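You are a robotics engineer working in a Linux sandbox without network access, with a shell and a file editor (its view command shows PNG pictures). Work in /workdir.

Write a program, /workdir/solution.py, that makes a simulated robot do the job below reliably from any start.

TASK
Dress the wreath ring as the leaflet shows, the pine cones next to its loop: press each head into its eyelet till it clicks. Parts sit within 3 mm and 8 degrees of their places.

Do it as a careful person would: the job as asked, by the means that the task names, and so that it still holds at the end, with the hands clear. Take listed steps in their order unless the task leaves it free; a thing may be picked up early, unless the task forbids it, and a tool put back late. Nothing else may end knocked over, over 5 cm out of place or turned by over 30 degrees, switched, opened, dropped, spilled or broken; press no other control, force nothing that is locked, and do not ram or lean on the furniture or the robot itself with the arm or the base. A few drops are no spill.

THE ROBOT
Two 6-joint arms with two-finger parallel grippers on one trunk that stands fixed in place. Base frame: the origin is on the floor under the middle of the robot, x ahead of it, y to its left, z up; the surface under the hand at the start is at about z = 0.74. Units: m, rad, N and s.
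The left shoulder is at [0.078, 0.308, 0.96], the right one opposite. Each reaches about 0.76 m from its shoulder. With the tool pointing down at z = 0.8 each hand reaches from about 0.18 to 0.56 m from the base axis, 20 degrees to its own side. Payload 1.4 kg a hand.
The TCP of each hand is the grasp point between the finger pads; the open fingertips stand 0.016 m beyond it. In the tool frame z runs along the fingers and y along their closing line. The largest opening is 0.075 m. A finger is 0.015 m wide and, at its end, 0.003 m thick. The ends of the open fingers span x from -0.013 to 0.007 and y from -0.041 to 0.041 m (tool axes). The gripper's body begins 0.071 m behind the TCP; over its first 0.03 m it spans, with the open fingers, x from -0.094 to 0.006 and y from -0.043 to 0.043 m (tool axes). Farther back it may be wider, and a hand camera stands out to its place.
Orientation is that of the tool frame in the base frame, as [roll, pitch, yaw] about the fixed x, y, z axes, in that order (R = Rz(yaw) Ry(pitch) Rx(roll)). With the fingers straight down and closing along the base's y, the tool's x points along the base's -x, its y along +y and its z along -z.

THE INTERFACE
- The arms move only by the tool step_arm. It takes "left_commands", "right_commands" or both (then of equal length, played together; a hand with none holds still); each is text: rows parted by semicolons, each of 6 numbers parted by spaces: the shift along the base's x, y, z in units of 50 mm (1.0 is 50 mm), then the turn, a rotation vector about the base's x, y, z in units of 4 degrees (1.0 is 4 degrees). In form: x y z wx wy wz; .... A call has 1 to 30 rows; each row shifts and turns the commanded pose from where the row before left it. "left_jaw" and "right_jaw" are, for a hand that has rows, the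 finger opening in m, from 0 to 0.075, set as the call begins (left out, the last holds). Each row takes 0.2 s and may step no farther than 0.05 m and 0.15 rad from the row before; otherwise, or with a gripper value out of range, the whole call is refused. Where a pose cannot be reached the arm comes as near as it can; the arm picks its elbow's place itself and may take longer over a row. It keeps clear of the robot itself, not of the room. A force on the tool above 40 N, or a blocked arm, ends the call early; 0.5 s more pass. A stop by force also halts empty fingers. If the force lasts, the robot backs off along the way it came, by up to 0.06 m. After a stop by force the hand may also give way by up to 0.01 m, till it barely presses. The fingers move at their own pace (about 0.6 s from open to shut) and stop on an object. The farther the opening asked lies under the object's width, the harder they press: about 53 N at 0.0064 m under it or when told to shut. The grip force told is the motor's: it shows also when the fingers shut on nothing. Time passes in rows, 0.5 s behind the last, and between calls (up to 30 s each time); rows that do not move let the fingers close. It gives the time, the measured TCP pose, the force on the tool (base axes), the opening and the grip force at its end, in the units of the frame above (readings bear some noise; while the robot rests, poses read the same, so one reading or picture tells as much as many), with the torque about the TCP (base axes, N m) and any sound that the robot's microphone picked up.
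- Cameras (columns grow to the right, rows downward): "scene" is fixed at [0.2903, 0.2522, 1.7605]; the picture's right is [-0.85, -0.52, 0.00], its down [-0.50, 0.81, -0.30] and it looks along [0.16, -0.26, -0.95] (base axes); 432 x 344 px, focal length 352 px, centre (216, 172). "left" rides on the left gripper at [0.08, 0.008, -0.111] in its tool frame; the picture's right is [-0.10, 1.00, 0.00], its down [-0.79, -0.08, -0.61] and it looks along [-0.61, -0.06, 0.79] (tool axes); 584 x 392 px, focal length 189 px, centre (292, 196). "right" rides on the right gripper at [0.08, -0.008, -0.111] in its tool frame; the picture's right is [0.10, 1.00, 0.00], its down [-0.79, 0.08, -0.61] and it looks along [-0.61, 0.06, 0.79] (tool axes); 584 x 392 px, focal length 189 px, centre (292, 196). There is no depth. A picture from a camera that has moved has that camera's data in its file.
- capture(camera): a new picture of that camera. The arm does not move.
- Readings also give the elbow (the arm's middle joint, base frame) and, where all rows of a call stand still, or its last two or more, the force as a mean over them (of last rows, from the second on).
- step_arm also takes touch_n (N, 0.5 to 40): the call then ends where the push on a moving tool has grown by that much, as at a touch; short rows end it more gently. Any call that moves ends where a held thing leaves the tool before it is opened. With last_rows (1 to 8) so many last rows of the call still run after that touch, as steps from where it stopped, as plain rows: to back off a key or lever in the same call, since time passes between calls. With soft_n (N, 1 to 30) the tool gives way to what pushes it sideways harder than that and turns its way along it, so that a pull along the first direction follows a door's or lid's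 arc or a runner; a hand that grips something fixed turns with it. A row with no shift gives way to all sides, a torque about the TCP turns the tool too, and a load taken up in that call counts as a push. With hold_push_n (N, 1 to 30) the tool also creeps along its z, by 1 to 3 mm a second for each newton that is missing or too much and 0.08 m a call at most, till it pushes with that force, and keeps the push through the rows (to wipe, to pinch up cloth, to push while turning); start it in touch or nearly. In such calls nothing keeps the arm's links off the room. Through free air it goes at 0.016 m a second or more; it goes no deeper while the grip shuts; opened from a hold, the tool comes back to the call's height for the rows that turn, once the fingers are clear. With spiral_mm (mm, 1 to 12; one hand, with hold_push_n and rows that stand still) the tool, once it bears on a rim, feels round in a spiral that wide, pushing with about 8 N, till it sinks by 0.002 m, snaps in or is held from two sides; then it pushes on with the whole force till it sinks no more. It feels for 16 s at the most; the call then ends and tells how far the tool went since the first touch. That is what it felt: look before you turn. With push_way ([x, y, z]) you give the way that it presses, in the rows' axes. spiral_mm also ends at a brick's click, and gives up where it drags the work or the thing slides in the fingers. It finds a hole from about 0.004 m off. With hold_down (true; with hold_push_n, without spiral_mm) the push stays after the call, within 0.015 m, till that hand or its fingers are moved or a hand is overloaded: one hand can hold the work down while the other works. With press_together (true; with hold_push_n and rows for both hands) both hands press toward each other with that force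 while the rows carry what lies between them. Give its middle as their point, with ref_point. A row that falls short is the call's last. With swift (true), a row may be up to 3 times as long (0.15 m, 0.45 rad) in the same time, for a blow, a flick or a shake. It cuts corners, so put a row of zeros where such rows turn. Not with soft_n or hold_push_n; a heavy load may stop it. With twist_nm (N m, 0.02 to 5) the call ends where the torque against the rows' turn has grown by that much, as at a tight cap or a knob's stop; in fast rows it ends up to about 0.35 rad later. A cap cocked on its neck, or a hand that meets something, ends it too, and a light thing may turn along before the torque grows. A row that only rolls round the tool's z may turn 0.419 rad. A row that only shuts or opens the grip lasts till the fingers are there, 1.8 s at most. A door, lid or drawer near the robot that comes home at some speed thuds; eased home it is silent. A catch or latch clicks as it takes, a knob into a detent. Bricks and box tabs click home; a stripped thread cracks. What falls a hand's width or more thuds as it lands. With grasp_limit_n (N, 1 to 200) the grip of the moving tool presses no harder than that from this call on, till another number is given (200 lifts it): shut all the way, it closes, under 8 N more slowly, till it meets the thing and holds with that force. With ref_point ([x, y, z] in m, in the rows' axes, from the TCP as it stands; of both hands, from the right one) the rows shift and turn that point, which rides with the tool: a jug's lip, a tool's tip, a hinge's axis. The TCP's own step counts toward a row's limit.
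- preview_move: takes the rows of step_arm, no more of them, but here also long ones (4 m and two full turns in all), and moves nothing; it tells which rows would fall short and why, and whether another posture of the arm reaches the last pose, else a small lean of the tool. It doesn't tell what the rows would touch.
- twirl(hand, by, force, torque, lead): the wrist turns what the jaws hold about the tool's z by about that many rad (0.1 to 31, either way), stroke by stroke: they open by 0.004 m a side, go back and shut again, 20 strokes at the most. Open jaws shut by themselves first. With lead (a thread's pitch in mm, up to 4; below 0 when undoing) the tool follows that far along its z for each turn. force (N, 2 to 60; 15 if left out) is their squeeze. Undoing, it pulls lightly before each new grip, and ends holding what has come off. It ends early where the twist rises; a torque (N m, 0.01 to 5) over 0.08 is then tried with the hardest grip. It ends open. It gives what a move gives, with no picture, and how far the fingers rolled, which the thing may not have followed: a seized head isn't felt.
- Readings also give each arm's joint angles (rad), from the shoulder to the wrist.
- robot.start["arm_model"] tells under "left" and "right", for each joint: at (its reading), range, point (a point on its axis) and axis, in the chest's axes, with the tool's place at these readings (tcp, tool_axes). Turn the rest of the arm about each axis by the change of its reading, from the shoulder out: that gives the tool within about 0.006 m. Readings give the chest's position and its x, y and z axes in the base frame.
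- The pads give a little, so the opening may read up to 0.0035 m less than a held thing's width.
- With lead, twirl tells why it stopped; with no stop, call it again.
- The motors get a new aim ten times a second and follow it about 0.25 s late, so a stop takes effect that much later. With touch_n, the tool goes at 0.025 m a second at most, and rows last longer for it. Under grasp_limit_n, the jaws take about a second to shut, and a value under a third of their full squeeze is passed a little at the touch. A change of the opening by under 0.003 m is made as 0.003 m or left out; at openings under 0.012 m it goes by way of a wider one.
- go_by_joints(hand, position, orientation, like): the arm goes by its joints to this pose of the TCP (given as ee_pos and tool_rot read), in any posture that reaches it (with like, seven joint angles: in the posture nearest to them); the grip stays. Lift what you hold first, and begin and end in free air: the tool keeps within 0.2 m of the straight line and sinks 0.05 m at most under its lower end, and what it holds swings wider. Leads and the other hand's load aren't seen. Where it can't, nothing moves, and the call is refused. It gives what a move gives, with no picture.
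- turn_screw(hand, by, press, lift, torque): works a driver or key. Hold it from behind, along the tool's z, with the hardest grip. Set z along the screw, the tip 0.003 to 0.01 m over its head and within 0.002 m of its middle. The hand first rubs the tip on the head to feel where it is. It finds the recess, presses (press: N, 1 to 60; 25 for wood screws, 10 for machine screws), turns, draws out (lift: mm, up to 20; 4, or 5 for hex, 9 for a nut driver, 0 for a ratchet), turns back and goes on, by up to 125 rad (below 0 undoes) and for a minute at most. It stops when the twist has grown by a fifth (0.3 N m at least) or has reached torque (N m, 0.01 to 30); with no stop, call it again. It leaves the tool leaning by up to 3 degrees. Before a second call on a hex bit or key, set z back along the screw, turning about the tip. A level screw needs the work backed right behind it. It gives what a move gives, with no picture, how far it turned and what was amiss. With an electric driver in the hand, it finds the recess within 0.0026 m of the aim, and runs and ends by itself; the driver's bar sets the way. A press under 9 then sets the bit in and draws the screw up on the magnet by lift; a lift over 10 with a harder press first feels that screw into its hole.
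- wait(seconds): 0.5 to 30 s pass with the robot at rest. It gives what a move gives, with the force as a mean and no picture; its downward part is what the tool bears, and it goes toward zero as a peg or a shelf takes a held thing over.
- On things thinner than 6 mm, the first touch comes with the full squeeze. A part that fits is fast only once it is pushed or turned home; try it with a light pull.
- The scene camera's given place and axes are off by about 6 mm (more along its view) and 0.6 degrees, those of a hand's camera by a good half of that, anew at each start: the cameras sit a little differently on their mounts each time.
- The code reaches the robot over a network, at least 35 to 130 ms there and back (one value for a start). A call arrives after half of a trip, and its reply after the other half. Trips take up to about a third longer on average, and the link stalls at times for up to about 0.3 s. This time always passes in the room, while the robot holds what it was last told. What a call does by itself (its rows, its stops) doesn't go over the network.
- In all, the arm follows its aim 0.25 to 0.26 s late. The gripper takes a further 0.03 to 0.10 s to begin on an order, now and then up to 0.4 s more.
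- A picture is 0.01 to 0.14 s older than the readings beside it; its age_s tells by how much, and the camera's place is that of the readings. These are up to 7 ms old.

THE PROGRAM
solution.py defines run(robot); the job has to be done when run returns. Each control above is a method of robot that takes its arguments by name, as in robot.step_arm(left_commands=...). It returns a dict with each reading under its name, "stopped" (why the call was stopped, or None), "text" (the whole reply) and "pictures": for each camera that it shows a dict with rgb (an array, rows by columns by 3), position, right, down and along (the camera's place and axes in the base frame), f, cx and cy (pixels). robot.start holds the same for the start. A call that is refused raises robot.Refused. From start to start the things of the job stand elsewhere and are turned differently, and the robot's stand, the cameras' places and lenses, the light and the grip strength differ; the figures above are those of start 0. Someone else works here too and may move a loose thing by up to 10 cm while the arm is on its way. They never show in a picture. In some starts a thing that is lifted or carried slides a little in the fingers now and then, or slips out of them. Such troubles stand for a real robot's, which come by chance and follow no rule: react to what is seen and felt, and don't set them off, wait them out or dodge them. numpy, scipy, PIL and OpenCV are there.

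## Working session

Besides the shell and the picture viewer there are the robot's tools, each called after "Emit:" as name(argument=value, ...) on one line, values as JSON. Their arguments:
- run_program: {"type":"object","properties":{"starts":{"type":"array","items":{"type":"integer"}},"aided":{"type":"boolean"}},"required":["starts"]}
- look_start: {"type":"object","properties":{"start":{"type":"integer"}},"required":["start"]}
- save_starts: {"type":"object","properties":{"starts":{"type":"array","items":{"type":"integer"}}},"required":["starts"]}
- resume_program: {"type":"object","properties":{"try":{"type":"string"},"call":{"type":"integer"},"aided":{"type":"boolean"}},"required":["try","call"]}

Start 0 reads:
time: 0.0
left_ee_pos: [0.2848, 0.4267, 0.9934]
left_tool_rot: [3.133, -0.005, -3.14]
left_wrist_force: [-0.2, 0.6, -0.9]
left_wrist_torque: [0.01, -0.01, -0.02]
left_width: 0.075
left_finger_force: 0.1
left_joint angles: [-0.435, 0.098, 0.0, 1.672, 1.375, 1.581, -0.433]
left_elbow: [0.101, 0.3188, 1.2231]
right_ee_pos: [0.3537, -0.2639, 0.9614]
right_tool_rot: [3.136, 0.0, -3.14]
right_wrist_force: [0.4, 0.1, -0.1]
right_wrist_torque: [-0.01, 0.03, -0.01]
right_width: 0.075
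right_finger_force: 0.0
right_joint angles: [0.103, 0.258, 0.0, 1.606, 1.276, 1.566, 0.103]
right_elbow: [0.1472, -0.291, 1.2152]
chest position: [-0.0, 0.0001, 0.96]
chest axes: [[1.0, 0.0, 0.0], [0.0, 1.0, 0.0], [0.0, 0.0, 1.0]]
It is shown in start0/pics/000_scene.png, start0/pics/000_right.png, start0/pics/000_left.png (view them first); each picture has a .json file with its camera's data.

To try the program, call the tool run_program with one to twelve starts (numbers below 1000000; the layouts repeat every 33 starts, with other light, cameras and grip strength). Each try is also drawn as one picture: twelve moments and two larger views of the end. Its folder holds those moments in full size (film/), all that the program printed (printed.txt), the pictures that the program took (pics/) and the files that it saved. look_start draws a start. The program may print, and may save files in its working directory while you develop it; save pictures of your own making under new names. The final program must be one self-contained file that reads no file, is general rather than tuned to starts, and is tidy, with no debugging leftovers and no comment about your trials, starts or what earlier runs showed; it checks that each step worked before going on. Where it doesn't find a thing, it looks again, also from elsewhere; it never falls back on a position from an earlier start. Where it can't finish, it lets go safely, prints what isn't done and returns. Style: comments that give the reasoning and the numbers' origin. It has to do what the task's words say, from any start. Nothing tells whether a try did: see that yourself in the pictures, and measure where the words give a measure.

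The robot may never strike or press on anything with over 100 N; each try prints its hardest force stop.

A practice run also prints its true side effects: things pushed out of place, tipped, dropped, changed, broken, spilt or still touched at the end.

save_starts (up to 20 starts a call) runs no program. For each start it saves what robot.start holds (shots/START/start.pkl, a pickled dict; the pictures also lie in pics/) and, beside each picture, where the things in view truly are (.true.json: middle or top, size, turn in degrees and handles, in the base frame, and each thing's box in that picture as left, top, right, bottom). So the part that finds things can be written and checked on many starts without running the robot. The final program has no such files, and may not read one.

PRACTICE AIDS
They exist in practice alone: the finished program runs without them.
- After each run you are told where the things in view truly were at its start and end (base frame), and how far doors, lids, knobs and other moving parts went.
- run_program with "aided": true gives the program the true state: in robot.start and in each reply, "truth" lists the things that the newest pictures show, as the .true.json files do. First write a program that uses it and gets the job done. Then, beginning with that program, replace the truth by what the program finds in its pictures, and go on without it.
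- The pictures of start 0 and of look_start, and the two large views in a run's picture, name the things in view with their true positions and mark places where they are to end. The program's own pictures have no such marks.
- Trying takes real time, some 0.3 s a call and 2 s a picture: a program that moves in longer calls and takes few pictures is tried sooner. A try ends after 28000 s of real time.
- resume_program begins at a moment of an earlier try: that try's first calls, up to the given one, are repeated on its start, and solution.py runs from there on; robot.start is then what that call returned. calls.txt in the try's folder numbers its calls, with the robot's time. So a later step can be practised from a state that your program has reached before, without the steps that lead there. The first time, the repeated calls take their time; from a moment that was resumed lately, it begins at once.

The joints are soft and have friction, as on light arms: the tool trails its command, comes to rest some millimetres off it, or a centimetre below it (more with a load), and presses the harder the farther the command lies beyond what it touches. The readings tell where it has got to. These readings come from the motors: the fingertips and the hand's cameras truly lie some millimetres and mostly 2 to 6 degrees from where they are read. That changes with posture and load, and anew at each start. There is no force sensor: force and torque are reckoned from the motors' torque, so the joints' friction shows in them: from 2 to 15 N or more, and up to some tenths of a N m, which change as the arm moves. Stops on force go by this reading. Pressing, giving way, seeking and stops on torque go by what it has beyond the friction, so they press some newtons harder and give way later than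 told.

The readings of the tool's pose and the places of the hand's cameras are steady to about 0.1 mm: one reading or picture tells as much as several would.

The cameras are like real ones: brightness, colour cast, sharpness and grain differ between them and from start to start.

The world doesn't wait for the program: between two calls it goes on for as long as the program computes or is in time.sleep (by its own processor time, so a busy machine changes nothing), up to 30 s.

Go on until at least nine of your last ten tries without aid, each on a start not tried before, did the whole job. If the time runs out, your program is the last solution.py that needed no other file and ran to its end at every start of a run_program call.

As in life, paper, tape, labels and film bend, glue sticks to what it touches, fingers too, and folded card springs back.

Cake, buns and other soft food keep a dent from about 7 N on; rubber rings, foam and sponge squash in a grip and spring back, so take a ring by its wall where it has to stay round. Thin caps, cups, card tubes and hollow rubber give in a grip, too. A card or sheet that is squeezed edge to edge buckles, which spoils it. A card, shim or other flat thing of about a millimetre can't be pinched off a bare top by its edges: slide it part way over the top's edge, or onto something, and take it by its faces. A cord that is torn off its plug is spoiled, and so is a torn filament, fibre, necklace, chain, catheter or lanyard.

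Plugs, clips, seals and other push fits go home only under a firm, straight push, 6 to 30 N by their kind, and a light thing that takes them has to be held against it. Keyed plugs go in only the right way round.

```bash
cd /workdir; ls -laR . | head -50; cat start0/pics/*.json; nproc; free -g; python3 -V
```

```text
.:
total 16
drwxr-xr-x  4 agent agent 4096 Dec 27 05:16 .
drwxr-xr-x 22 root  root  4096 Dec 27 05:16 ..
drwxr-xr-x  2 agent agent 4096 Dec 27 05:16 pics
drwxr-xr-x  3 agent agent 4096 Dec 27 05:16 start0

./pics:
total 8
drwxr-xr-x 2 agent agent 4096 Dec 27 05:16 .
drwxr-xr-x 4 agent agent 4096 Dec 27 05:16 ..

./start0:
total 12
drwxr-xr-x 3 agent agent 4096 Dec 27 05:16 .
drwxr-xr-x 4 agent agent 4096 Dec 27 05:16 ..
drwxr-xr-x 2 agent agent 4096 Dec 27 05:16 pics

./start0/pics:
total 992
drwxr-xr-x 2 agent agent   4096 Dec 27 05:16 .
drwxr-xr-x 3 agent agent   4096 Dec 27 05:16 ..
-rw-r--r-- 1 agent agent    198 Jan  1  1970 000_left.json
-rw-r--r-- 1 agent agent 379592 Jan  1  1970 000_left.png
-rw-r--r-- 1 agent agent    198 Jan  1  1970 000_right.json
-rw-r--r-- 1 agent agent 379621 Jan  1  1970 000_right.png
-rw-r--r-- 1 agent agent    198 Jan  1  1970 000_scene.json
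-rw-r--r-- 1 agent agent 230068 Jan  1  1970 000_scene.png
{"position": [0.2055, 0.4333, 1.1053], "right": [0.0962, 0.9954, 0.0098], "down": [0.7906, -0.0824, 0.6067], "along": [0.6047, -0.0506, -0.7948], "f": 189.0, "cx": 292.0, "cy": 196.0, "age_s": 0.04}{"position": [0.2732, -0.2724, 1.072], "right": [-0.0986, 0.9951, 0.0055], "down": [0.7865, 0.0745, 0.6132], "along": [0.6097, 0.0647, -0.7899], "f": 189.0, "cx": 292.0, "cy": 196.0, "age_s": 0.053}{"position": [0.2903, 0.2522, 1.7605], "right": [-0.8513, -0.5247, 0.0], "down": [-0.5005, 0.812, -0.3002], "along": [0.1575, -0.2556, -0.9539], "f": 351.6, "cx": 216.0, "cy": 172.0, "age_s": 0.036}2
               total        used        free      shared  buff/cache   available
Mem:               3           0           3           0           0           3
Swap:              0           0           0
Python 3.13.15
```

View /workdir/start0/pics/000_scene.png

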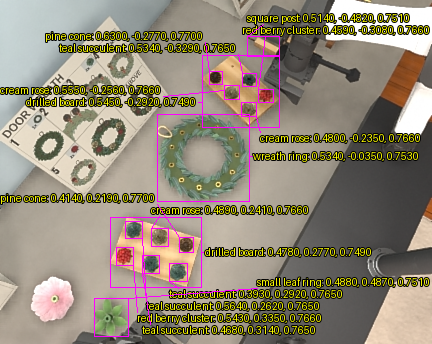

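View /workdir/start0/pics/000_right.png

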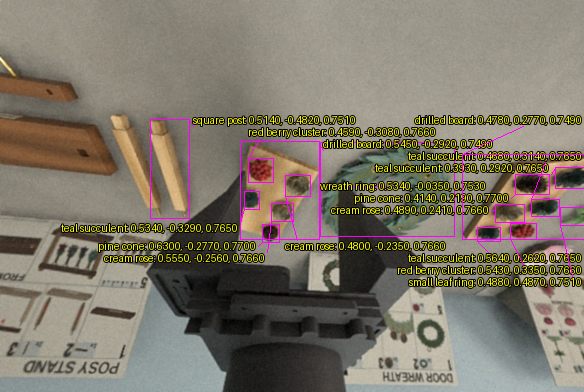

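View /workdir/start0/pics/000_left.png

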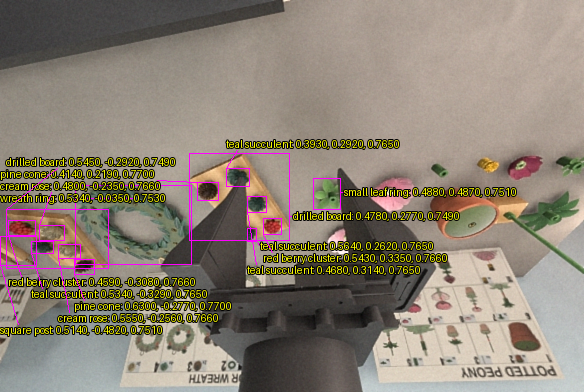

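Emit:
save_starts(starts=[0,1,2,3,4,5,6,7,8,9,10,11,12,13,14,15,16,17,18,19])

```text
shots/0: start.pkl, pics/000_scene.true.json, pics/000_right.true.json, pics/000_left.true.json
shots/1: start.pkl, pics/000_scene.true.json, pics/000_right.true.json, pics/000_left.true.json
shots/2: start.pkl, pics/000_scene.true.json, pics/000_right.true.json, pics/000_left.true.json
shots/3: start.pkl, pics/000_scene.true.json, pics/000_right.true.json, pics/000_left.true.json
shots/4: start.pkl, pics/000_scene.true.json, pics/000_right.true.json, pics/000_left.true.json
shots/5: start.pkl, pics/000_scene.true.json, pics/000_right.true.json, pics/000_left.true.json
shots/6: start.pkl, pics/000_scene.true.json, pics/000_right.true.json, pics/000_left.true.json
shots/7: start.pkl, pics/000_scene.true.json, pics/000_right.true.json, pics/000_left.true.json
shots/8: start.pkl, pics/000_scene.true.json, pics/000_right.true.json, pics/000_left.true.json
shots/9: start.pkl, pics/000_scene.true.json, pics/000_right.true.json, pics/000_left.true.json
shots/10: start.pkl, pics/000_scene.true.json, pics/000_right.true.json, pics/000_left.true.json
shots/11: start.pkl, pics/000_scene.true.json, pics/000_right.true.json, pics/000_left.true.json
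shots/12: start.pkl, pics/000_scene.true.json, pics/000_right.true.json, pics/000_left.true.json
shots/13: start.pkl, pics/000_scene.true.json, pics/000_right.true.json, pics/000_left.true.json
shots/14: start.pkl, pics/000_scene.true.json, pics/000_right.true.json, pics/000_left.true.json
shots/15: start.pkl, pics/000_scene.true.json, pics/000_right.true.json, pics/000_left.true.json
shots/16: start.pkl, pics/000_scene.true.json, pics/000_right.true.json, pics/000_left.true.json
shots/17: start.pkl, pics/000_scene.true.json, pics/000_right.true.json, pics/000_left.true.json
shots/18: start.pkl, pics/000_scene.true.json, pics/000_right.true.json, pics/000_left.true.json
shots/19: start.pkl, pics/000_scene.true.json, pics/000_right.true.json, pics/000_left.true.json
```

Emit:
look_start(start=1)

```text
time: 0.0
left_ee_pos: [0.28, 0.4391, 1.012]
left_tool_rot: [3.129, 0.002, -3.14]
left_wrist_force: [-0.3, -0.2, -0.5]
left_wrist_torque: [0.01, 0.01, -0.03]
left_width: 0.0749
left_finger_force: 0.1
left_joint angles: [-0.48, 0.099, 0.0, 1.593, 1.44, 1.581, -0.478]
left_elbow: [0.1011, 0.321, 1.223]
right_ee_pos: [0.3379, -0.2039, 0.9613]
right_tool_rot: [3.131, 0.002, 3.141]
right_wrist_force: [0.5, -0.6, -0.6]
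right_wrist_torque: [0.0, -0.01, -0.01]
right_width: 0.0749
right_finger_force: 0.0
right_joint angles: [0.286, 0.239, 0.0, 1.63, 1.267, 1.562, 0.286]
right_elbow: [0.1391, -0.2768, 1.2161]
chest position: [0.0001, 0.0, 0.96]
chest axes: [[1.0, 0.0, 0.0], [0.0, 1.0, 0.0], [0.0, 0.0, 1.0]]
pictures: runs/002_start1/pics/000_scene.png, runs/002_start1/pics/000_right.png, runs/002_start1/pics/000_left.png
```

```bash
cd /workdir; ls shots/0 shots/0/pics; cat shots/0/pics/000_scene.true.json; python3 -c "
import pickle
d=pickle.load(open('shots/0/start.pkl','rb'))
for k,v in d.items():
    if k=='pictures':
        for c,p in v.items(): print(c,{a:(b if a!='rgb' else b.shape) for a,b in p.items()})
    else: print(k,repr(v))
"; pip list 2>/dev/null
```

```text
shots/0:
pics
start.pkl

shots/0/pics:
000_left.json
000_left.png
000_left.true.json
000_right.json
000_right.png
000_right.true.json
000_scene.json
000_scene.png
000_scene.true.json
{"time_s": 0.0, "things": [{"name": "wreath ring", "centre": [0.534, -0.035, 0.753], "size": [0.283, 0.312, 0.026], "yaw": -90.0, "tilt": 0, "foot_top_z": [0.74, 0.766], "box": [157, 114, 249, 201]}, {"name": "cream rose", "centre": [0.489, 0.241, 0.766], "size": [0.049, 0.049, 0.045], "yaw": 37.0, "tilt": 0, "foot_top_z": [0.744, 0.789], "box": [151, 228, 168, 246]}, {"name": "teal succulent", "centre": [0.393, 0.292, 0.765], "size": [0.05, 0.05, 0.041], "yaw": -74.0, "tilt": 0, "foot_top_z": [0.744, 0.785], "box": [169, 263, 187, 281]}, {"name": "red berry cluster", "centre": [0.459, -0.308, 0.766], "size": [0.049, 0.049, 0.044], "yaw": 153.0, "tilt": 0, "foot_top_z": [0.744, 0.788], "box": [258, 89, 273, 102]}, {"name": "cream rose", "centre": [0.48, -0.235, 0.766], "size": [0.049, 0.049, 0.045], "yaw": 116.0, "tilt": 0, "foot_top_z":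 [0.744, 0.789], "box": [241, 102, 256, 116]}, {"name": "teal succulent", "centre": [0.534, -0.329, 0.765], "size": [0.05, 0.05, 0.041], "yaw": -133.0, "tilt": 0, "foot_top_z": [0.744, 0.785], "box": [242, 73, 256, 86]}, {"name": "pine cone", "centre": [0.414, 0.219, 0.77], "size": [0.042, 0.042, 0.052], "yaw": -37.0, "tilt": 0, "foot_top_z": [0.744, 0.796], "box": [179, 237, 193, 252]}, {"name": "pine cone", "centre": [0.63, -0.277, 0.77], "size": [0.042, 0.042, 0.052], "yaw": -96.0, "tilt": 0, "foot_top_z": [0.744, 0.796], "box": [209, 71, 222, 84]}, {"name": "teal succulent", "centre": [0.564, 0.262, 0.765], "size": [0.05, 0.05, 0.041], "yaw": 111.0, "tilt": 0, "foot_top_z": [0.744, 0.785], "box": [125, 221, 142, 238]}, {"name": "cream rose", "centre": [0.555, -0.256, 0.766], "size": [0.049, 0.049, 0.045], "yaw": -170.0, "tilt": 0, "foot_top_z": [0.744, 0.789], "box": [224, 85, 239, 99]}, {"name": "red berry cluster", "centre": [0.543, 0.335, 0.766], "size": [0.049, 0.049, 0.044], "yaw": 74.0, "tilt": 0, "foot_top_z": [0.744, 0.788], "box": [116, 247, 133, 265]}, {"name": "teal succulent", "centre": [0.468, 0.314, 0.765], "size": [0.05, 0.05, 0.041], "yaw": 0.0, "tilt": 0, "foot_top_z": [0.744, 0.785], "box": [142, 255, 159, 273]}, {"name": "drilled board", "centre": [0.545, -0.292, 0.749], "size": [0.136, 0.224, 0.018], "yaw": -106.0, "tilt": 0, "foot_top_z": [0.74, 0.758], "box": [202, 55, 279, 127]}, {"name": "small leaf ring", "centre": [0.488, 0.487, 0.751], "size": [0.099, 0.092, 0.022], "yaw": -44.0, "tilt": 0, "foot_top_z": [0.74, 0.762], "box": [94, 298, 128, 336]}, {"name": "square post", "centre": [0.514, -0.482, 0.751], "size": [0.022, 0.022, 0.229], "yaw": -90.0, "tilt": 90, "foot_top_z": [0.74, 0.762], "box": [247, 36, 279, 56]}, {"name": "drilled board",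 "centre": [0.478, 0.277, 0.749], "size": [0.136, 0.224, 0.018], "yaw": -74.0, "tilt": 0, "foot_top_z": [0.74, 0.758], "box": [110, 217, 201, 287]}]}stopped None
text 'time: 0.0\nleft_ee_pos: [0.2848, 0.4267, 0.9934]\nleft_tool_rot: [3.133, -0.005, -3.14]\nleft_wrist_force: [-0.2, 0.6, -0.9]\nleft_wrist_torque: [0.01, -0.01, -0.02]\nleft_width: 0.075\nleft_finger_force: 0.1\nleft_joint angles: [-0.435, 0.098, 0.0, 1.672, 1.375, 1.581, -0.433]\nleft_elbow: [0.101, 0.3188, 1.2231]\nright_ee_pos: [0.3537, -0.2639, 0.9614]\nright_tool_rot: [3.136, 0.0, -3.14]\nright_wrist_force: [0.4, 0.1, -0.1]\nright_wrist_torque: [-0.01, 0.03, -0.01]\nright_width: 0.075\nright_finger_force: 0.0\nright_joint angles: [0.103, 0.258, 0.0, 1.606, 1.276, 1.566, 0.103]\nright_elbow: [0.1472, -0.291, 1.2152]\nchest position: [-0.0, 0.0001, 0.96]\nchest axes: [[1.0, 0.0, 0.0], [0.0, 1.0, 0.0], [0.0, 0.0, 1.0]]'
time 0.0
left_ee_pos [0.2848, 0.4267, 0.9934]
left_tool_rot [3.133, -0.005, -3.14]
left_wrist_force [-0.2, 0.6, -0.9]
left_wrist_torque [0.01, -0.01, -0.02]
left_width 0.075
left_finger_force 0.1
left_joint angles [-0.435, 0.098, 0.0, 1.672, 1.375, 1.581, -0.433]
left_elbow [0.101, 0.3188, 1.2231]
right_ee_pos [0.3537, -0.2639, 0.9614]
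right_tool_rot [3.136, 0.0, -3.14]
right_wrist_force [0.4, 0.1, -0.1]
right_wrist_torque [-0.01, 0.03, -0.01]
right_width 0.075
right_finger_force 0.0
right_joint angles [0.103, 0.258, 0.0, 1.606, 1.276, 1.566, 0.103]
right_elbow [0.1472, -0.291, 1.2152]
chest position [-0.0, 0.0001, 0.96]
chest axes [[1.0, 0.0, 0.0], [0.0, 1.0, 0.0], [0.0, 0.0, 1.0]]
scene {'position': array([0.2903, 0.2522, 1.7605]), 'right': array([-0.8513, -0.5247,  0.    ]), 'down': array([-0.5005,  0.812 , -0.3002]), 'along': array([ 0.1575, -0.2556, -0.9539]), 'f': 351.6, 'cx': 216.0, 'cy': 172.0, 'age_s': 0.036, 'rgb': (344, 432, 3)}
right {'position': array([ 0.2732, -0.2724,  1.072 ]), 'right': array([-0.0986,  0.9951,  0.0055]), 'down': array([0.7865, 0.0745, 0.6132]), 'along': array([ 0.6097,  0.0647, -0.7899]), 'f': 189.0, 'cx': 292.0, 'cy': 196.0, 'age_s': 0.053, 'rgb': (392, 584, 3)}
left {'position': array([0.2055, 0.4333, 1.1053]), 'right': array([0.0962, 0.9954, 0.0098]), 'down': array([ 0.7906, -0.0824,  0.6067]), 'along': array([ 0.6047, -0.0506, -0.7948]), 'f': 189.0, 'cx': 292.0, 'cy': 196.0, 'age_s': 0.04, 'rgb': (392, 584, 3)}
arm_model {'left': {'at': [-0.43406, 0.09704, 0.0, 1.67115, 1.37462, 1.58179, -0.43249], 'range': [[-2.58309, 3.01942], [-1.53589, 2.05949], [0.0, 0.0], [0.03491, 3.05433], [-1.53589, 1.53589], [0.03491, 3.10669], [-2.05949, 2.05949]], 'point': [[0.06, 0.3, -0.0409], [0.0782, 0.3084, 0.0], [0.0782, 0.3084, 0.0], [0.1014, 0.3191, 0.2628], [0.33, 0.4251, 0.2735], [0.3657, 0.4417, 0.1995], [0.3297, 0.4255, 0.1642]], 'axis': [[0.0, 0.0, -1.0], [-0.4206, 0.9072, 0.0], [0.0, 0.0, 0.0], [-0.4206, 0.9072, 0.0], [-0.4206, 0.9072, 0.0], [0.9072, 0.4206, -0.0013], [0.0058, -0.0094, 0.9999]], 'slides': [False, False, False, False, False, False, False], 'tcp': [0.2849, 0.4266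, 0.0335], 'tool_axes': [[-1.0, -0.0016, 0.0057], [-0.0016, 1.0, 0.0094], [-0.0058, 0.0094, -0.9999]]}, 'right': {'at': [0.10367, 0.25848, 0.0, 1.60588, 1.27601, 1.56608, 0.10245], 'range': [[-2.58309, 3.01942], [-1.53589, 2.05949], [0.0, 0.0], [0.03491, 3.05433], [-1.53589, 1.53589], [0.03491, 3.10669], [-2.05949, 2.05949]], 'point': [[0.06, -0.3, -0.0409], [0.0799, -0.2979, 0.0], [0.0799, -0.2979, 0.0], [0.147, -0.2909, 0.2552], [0.3975, -0.2648, 0.2418], [0.4369, -0.2608, 0.1678], [0.3977, -0.2647, 0.1325]], 'axis': [[0.0, 0.0, 1.0], [-0.1036, 0.9946, 0.0], [0.0, 0.0, 0.0], [-0.1036, 0.9946, 0.0], [-0.1036, 0.9946, 0.0], [-0.9946, -0.1036, -0.0012], [0.0007, 0.0048, -1.0]], 'slides': [False, False, False, False, False, False, False], 'tcp': [0.3537, -0.2641, 0.0014], 'tool_axes': [[-1.0, -0.0013, -0.0007], [-0.0013, 1.0, 0.0048], [0.0007, 0.0048, -1.0]]}}
```

View /workdir/runs/002_start1/pics/000_scene.png

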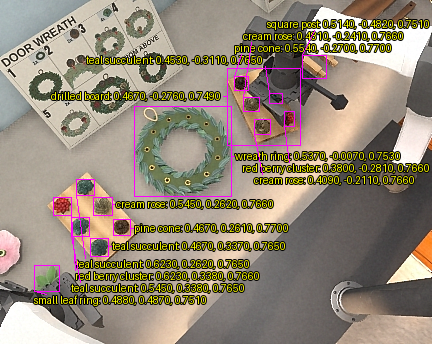

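```bash
cd /workdir; mkdir -p v; python3 -c "
from PIL import Image
ims=[Image.open(f'shots/{i}/pics/000_scene.png') for i in range(20)]
print([im.size for im in ims])
for k in range(0,20,6):
    W=Image.new('RGB',(648*3,516*2))
    for j,im in enumerate(ims[k:k+6]):
        W.paste(im.resize((648,516),Image.LANCZOS),((j%3)*648,(j//3)*516))
    W.save(f'v/sc{k}.png')
ims[1].crop((0,0,240,200)).resize((1440,1200),Image.LANCZOS).save('v/a.png')
"; python3 -c "import numpy,scipy,cv2,PIL;print(numpy.__version__,scipy.__version__,cv2.__version__,PIL.__version__)"; python3 -c "import torch"; python3 -c "import sklearn"; python3 -c "import matplotlib"; python3 -c "import mujoco"; which gcc g++ cc
```

```text
[(432, 344), (432, 344), (432, 344), (432, 344), (432, 344), (432, 344), (432, 344), (432, 344), (432, 344), (432, 344), (432, 344), (432, 344), (432, 344), (432, 344), (432, 344), (432, 344), (432, 344), (432, 344), (432, 344), (432, 344)]
2.3.5 1.16.1 4.12.0 12.3.0Traceback (most recent call last):
  File "<string>", line 1, in <module>
    import torch
ModuleNotFoundError: No module named 'torch'
Traceback (most recent call last):
  File "<string>", line 1, in <module>
    import sklearn
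ModuleNotFoundError: No module named 'sklearn'
Traceback (most recent call last):
  File "<string>", line 1, in <module>
    import matplotlib
ModuleNotFoundError: No module named 'matplotlib'
which: no gcc in (/usr/local/sbin:/usr/local/bin:/usr/sbin:/usr/bin:/sbin:/bin)
which: no g++ in (/usr/local/sbin:/usr/local/bin:/usr/sbin:/usr/bin:/sbin:/bin)
which: no cc in (/usr/local/sbin:/usr/local/bin:/usr/sbin:/usr/bin:/sbin:/bin)
```

View /workdir/v/a.png

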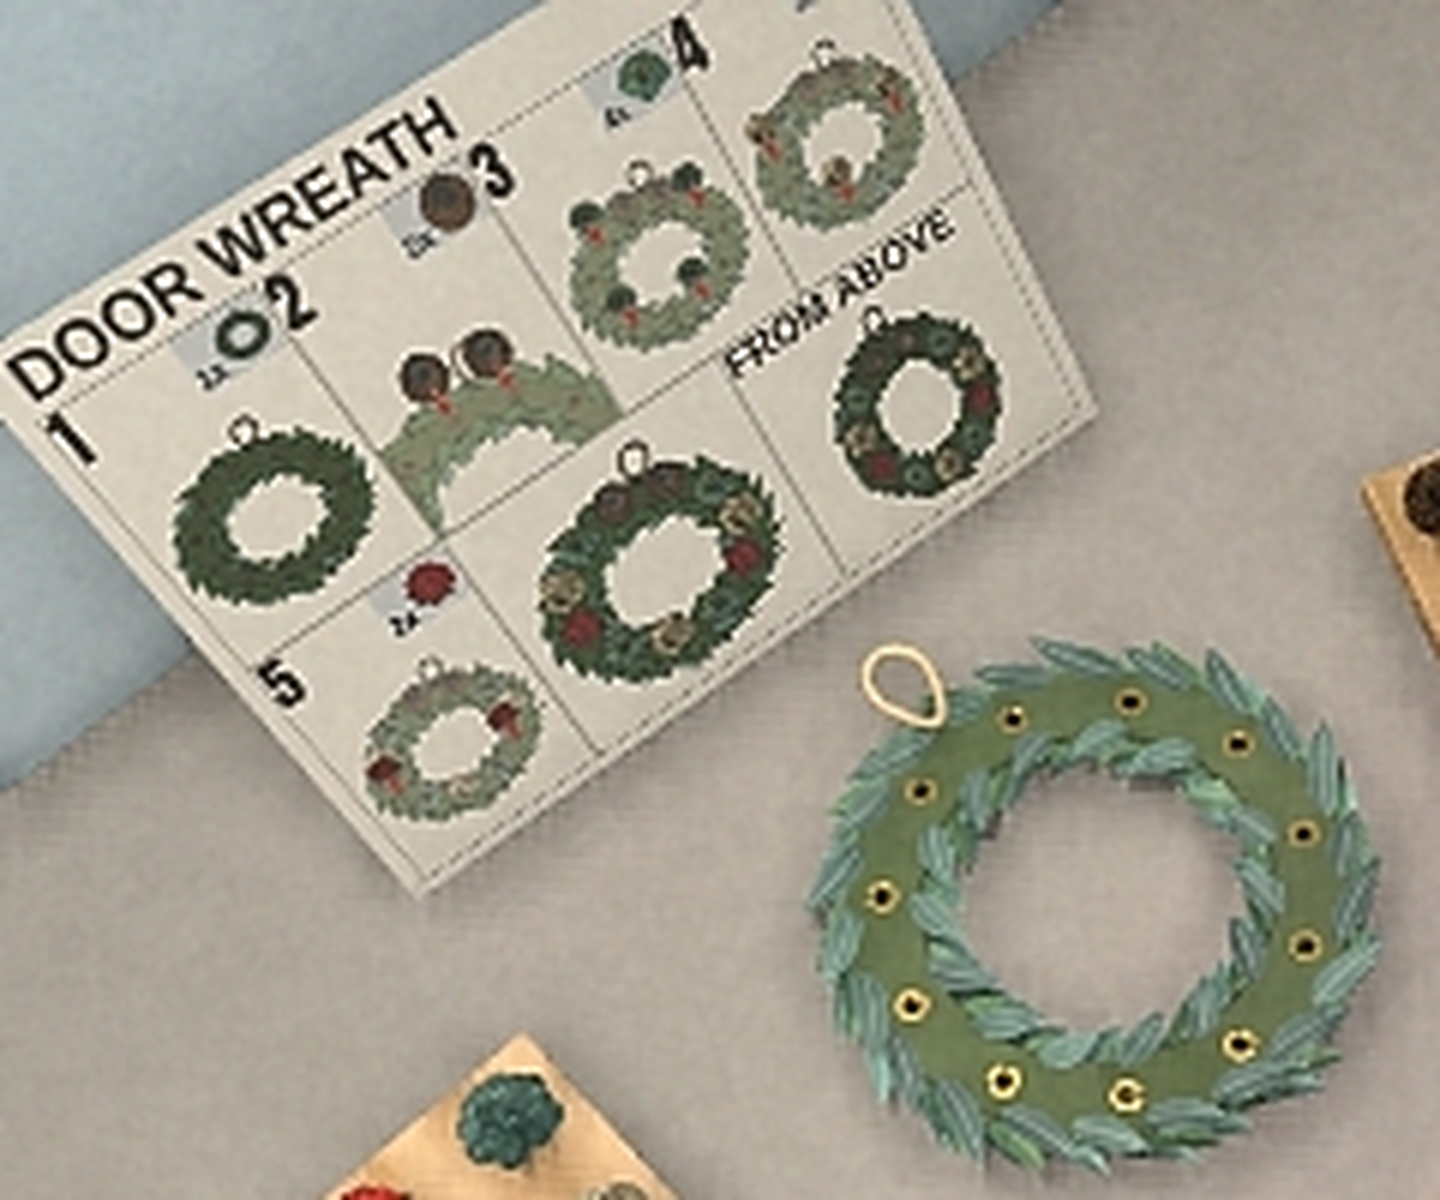

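View /workdir/v/sc0.png

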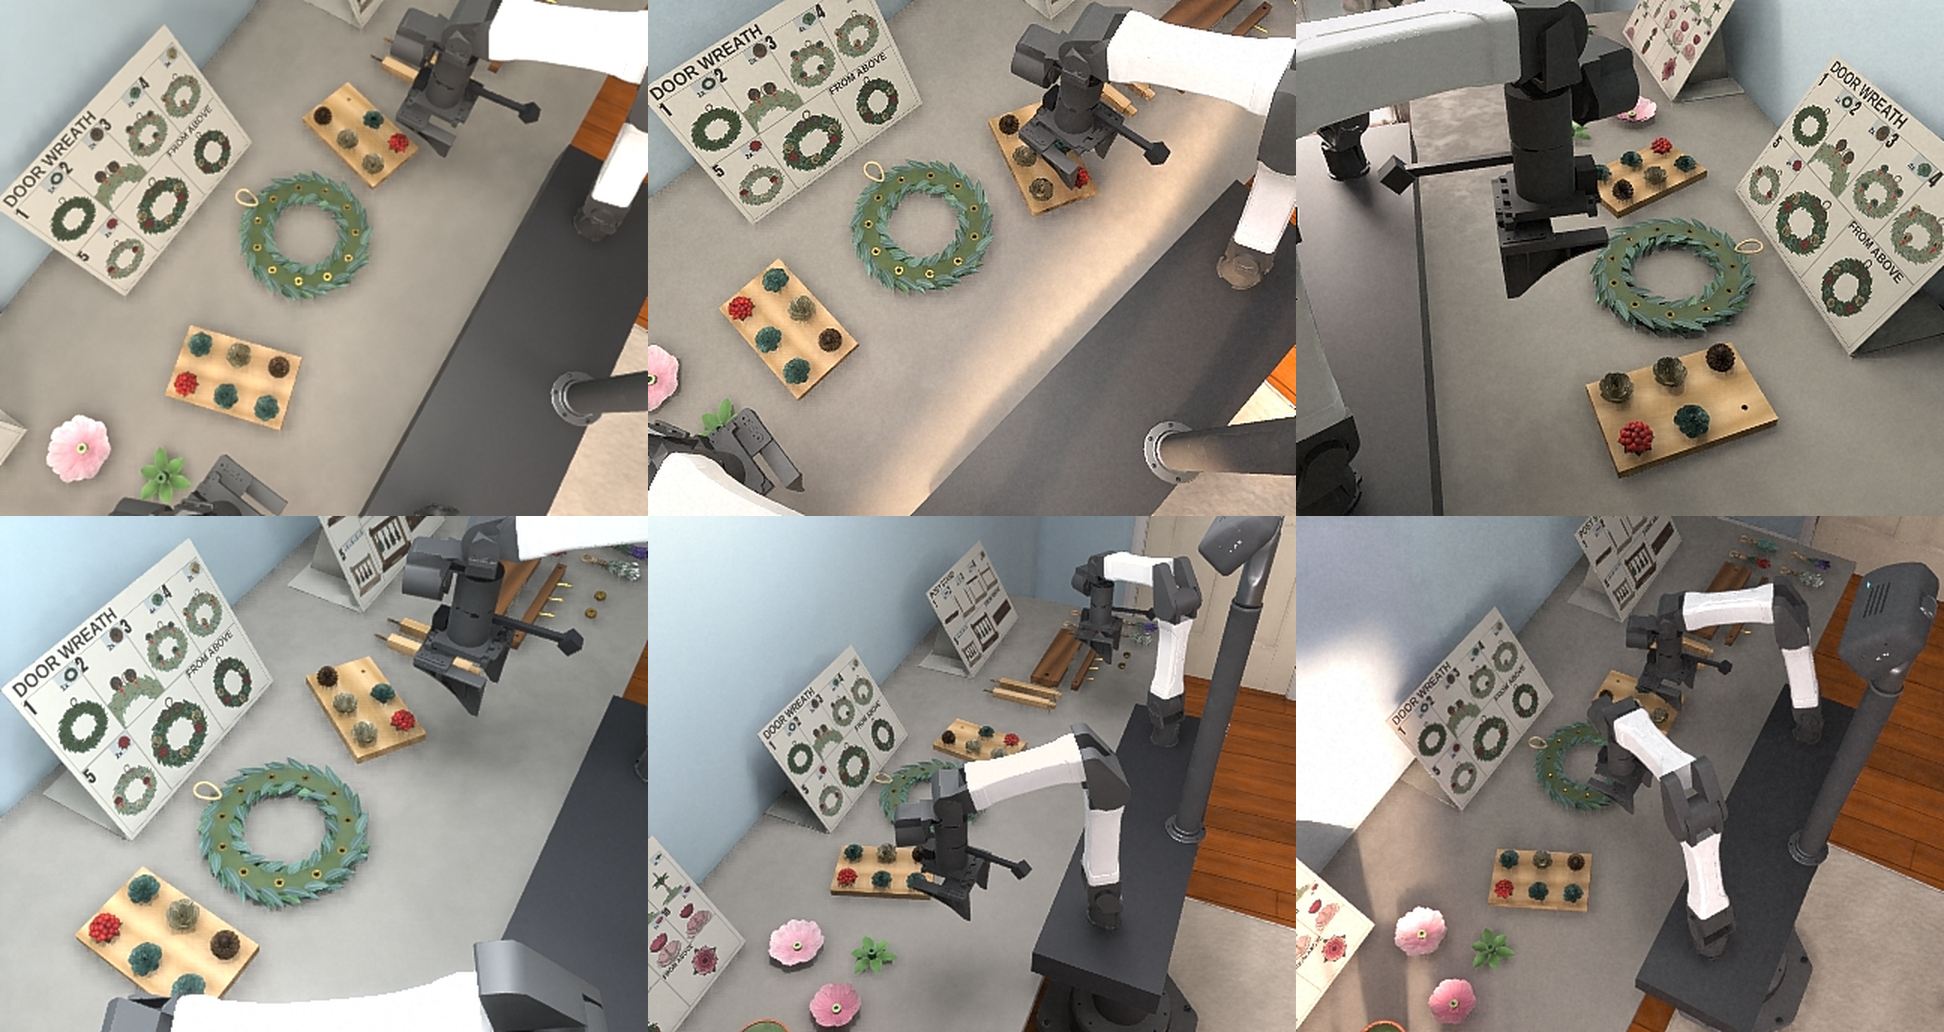

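View /workdir/v/sc6.png

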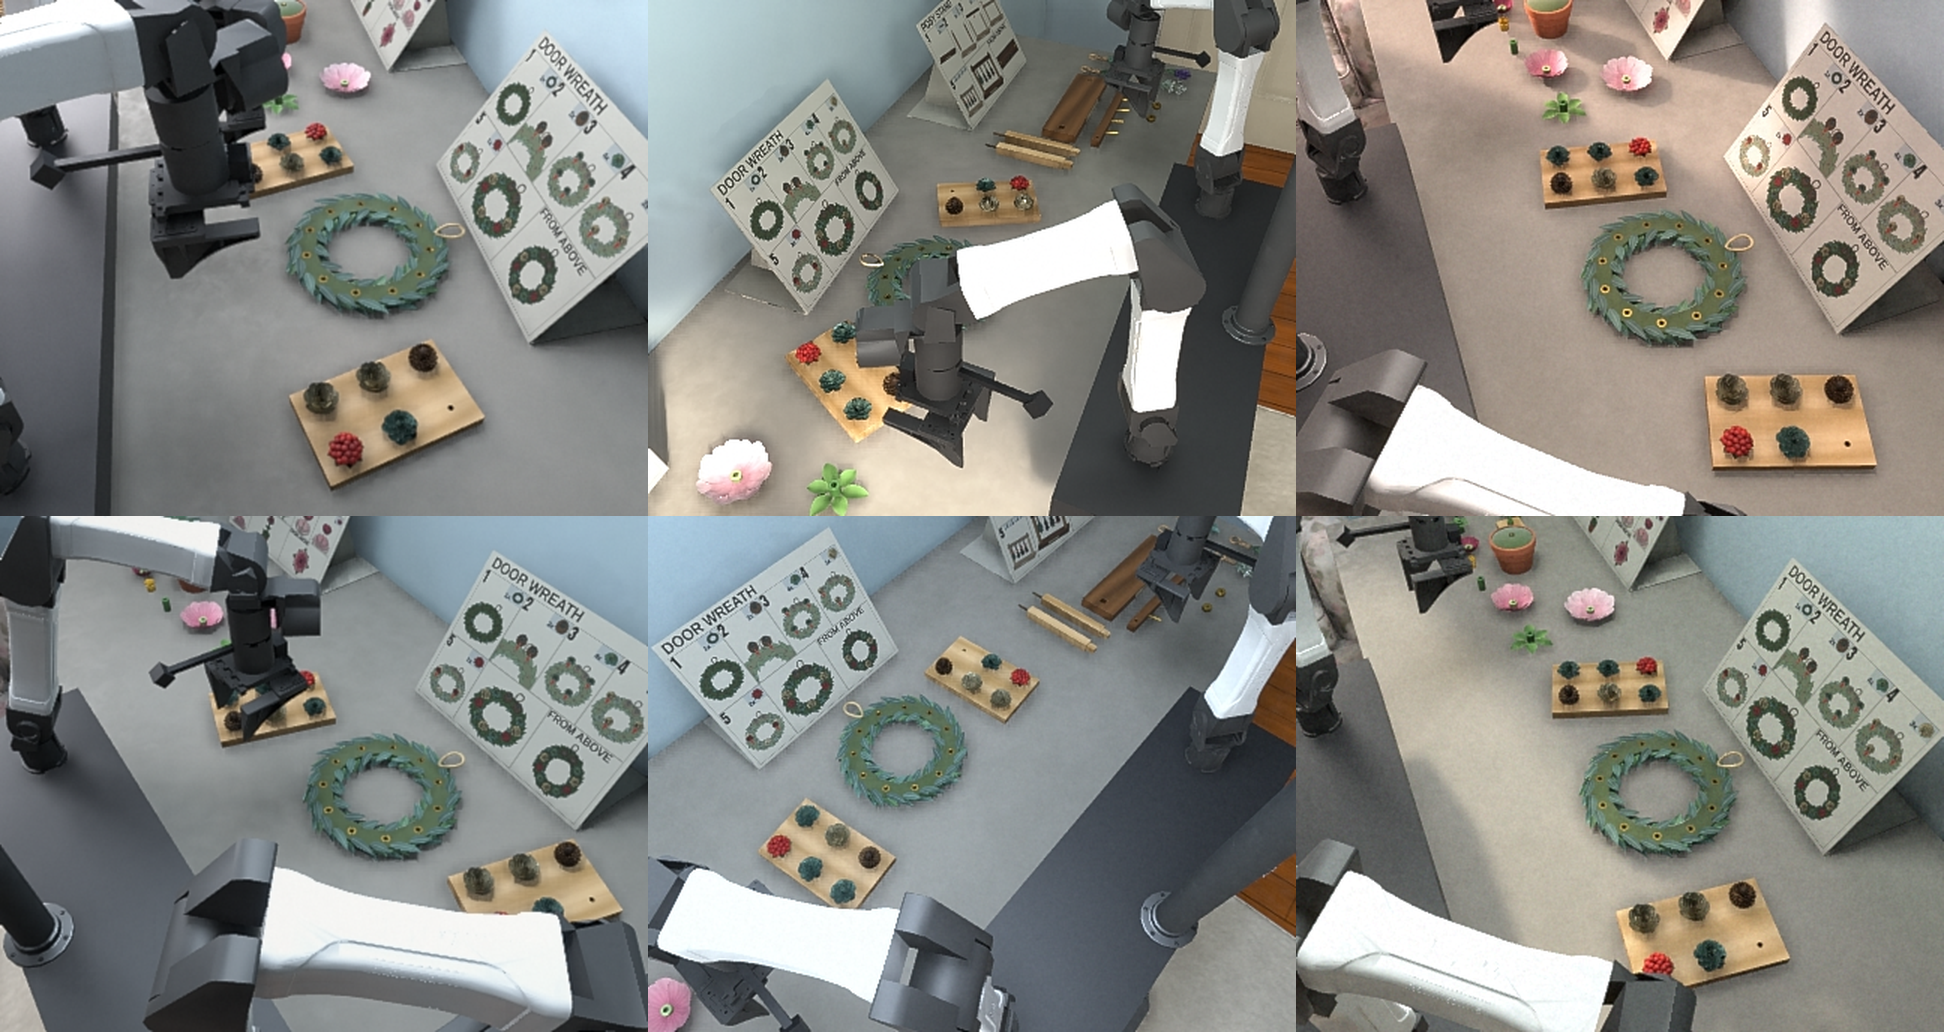

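View /workdir/v/sc12.png

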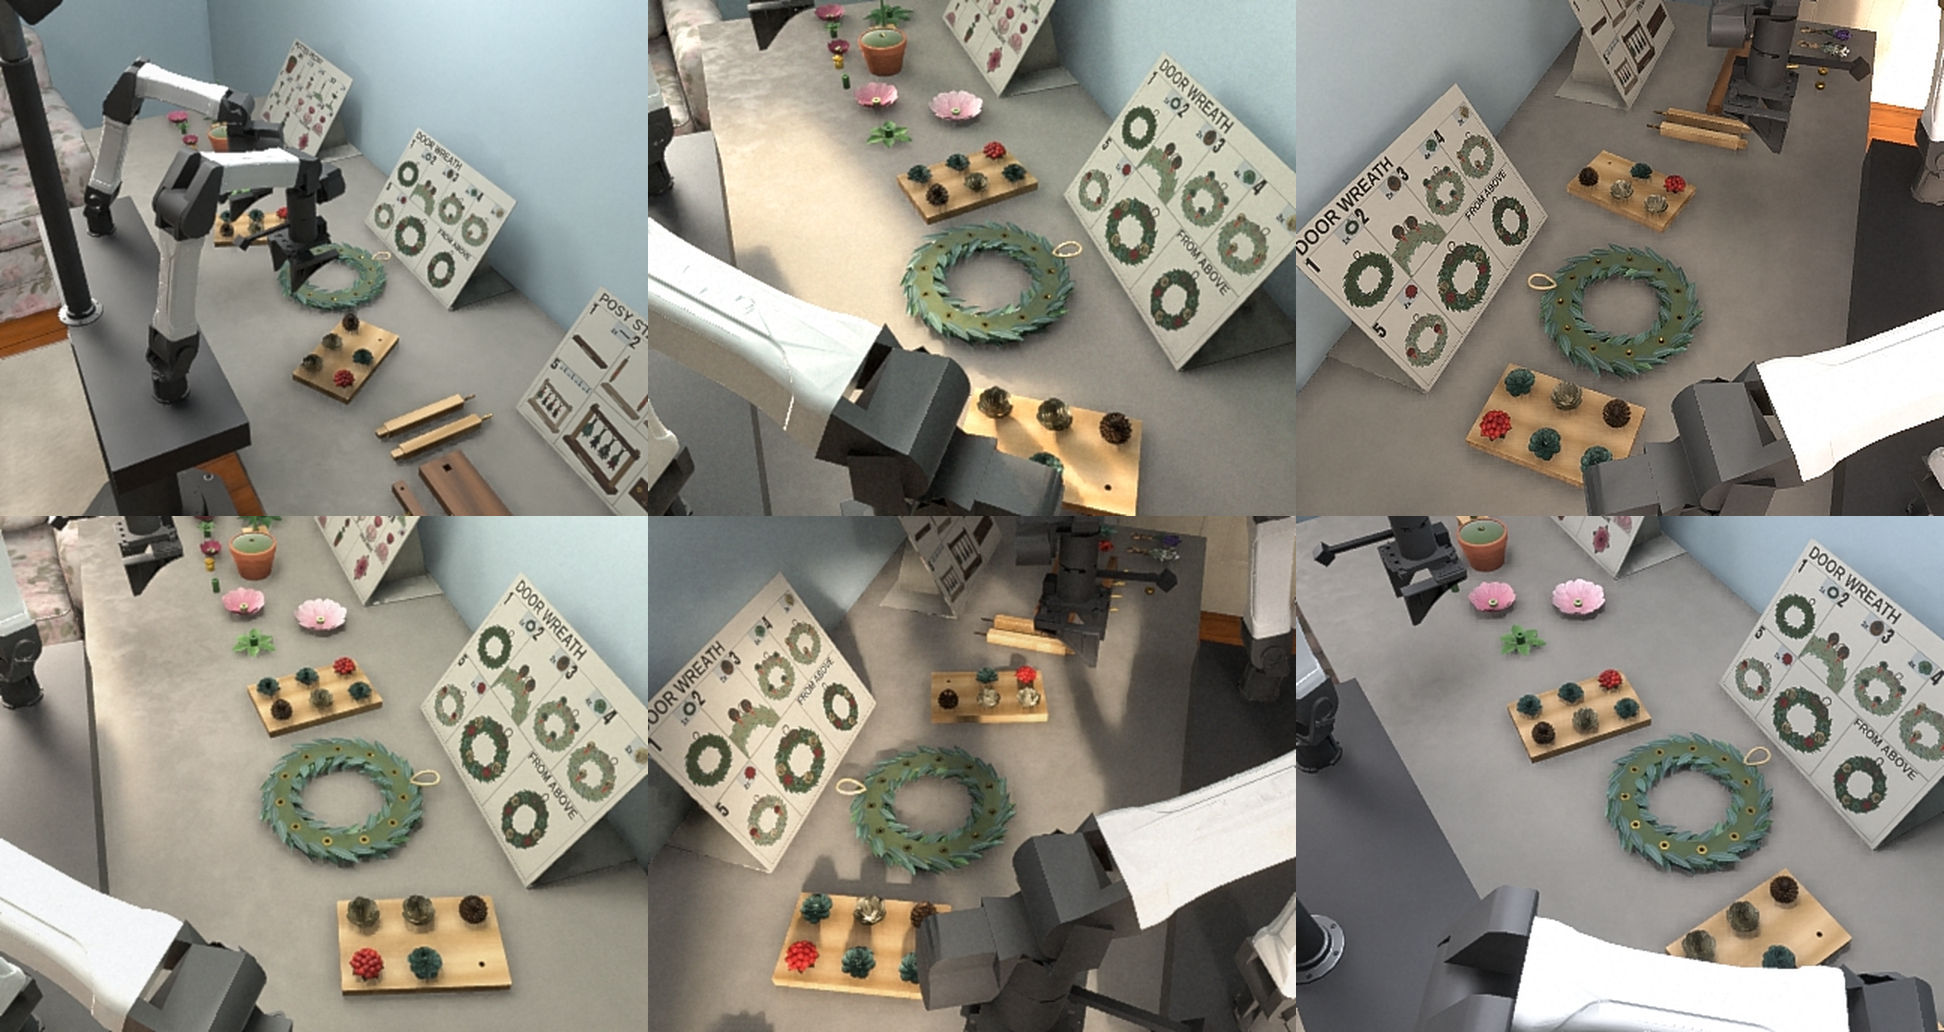

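Emit:
save_starts(starts=[20,21,22,23,24,25,26,27,28,29,30,31,32])

```text
shots/20: start.pkl, pics/000_scene.true.json, pics/000_right.true.json, pics/000_left.true.json
shots/21: start.pkl, pics/000_scene.true.json, pics/000_right.true.json, pics/000_left.true.json
shots/22: start.pkl, pics/000_scene.true.json, pics/000_right.true.json, pics/000_left.true.json
shots/23: start.pkl, pics/000_scene.true.json, pics/000_right.true.json, pics/000_left.true.json
shots/24: start.pkl, pics/000_scene.true.json, pics/000_right.true.json, pics/000_left.true.json
shots/25: start.pkl, pics/000_scene.true.json, pics/000_right.true.json, pics/000_left.true.json
shots/26: start.pkl, pics/000_scene.true.json, pics/000_right.true.json, pics/000_left.true.json
shots/27: start.pkl, pics/000_scene.true.json, pics/000_right.true.json, pics/000_left.true.json
shots/28: start.pkl, pics/000_scene.true.json, pics/000_right.true.json, pics/000_left.true.json
shots/29: start.pkl, pics/000_scene.true.json, pics/000_right.true.json, pics/000_left.true.json
shots/30: start.pkl, pics/000_scene.true.json, pics/000_right.true.json, pics/000_left.true.json
shots/31: start.pkl, pics/000_scene.true.json, pics/000_right.true.json, pics/000_left.true.json
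shots/32: start.pkl, pics/000_scene.true.json, pics/000_right.true.json, pics/000_left.true.json
```

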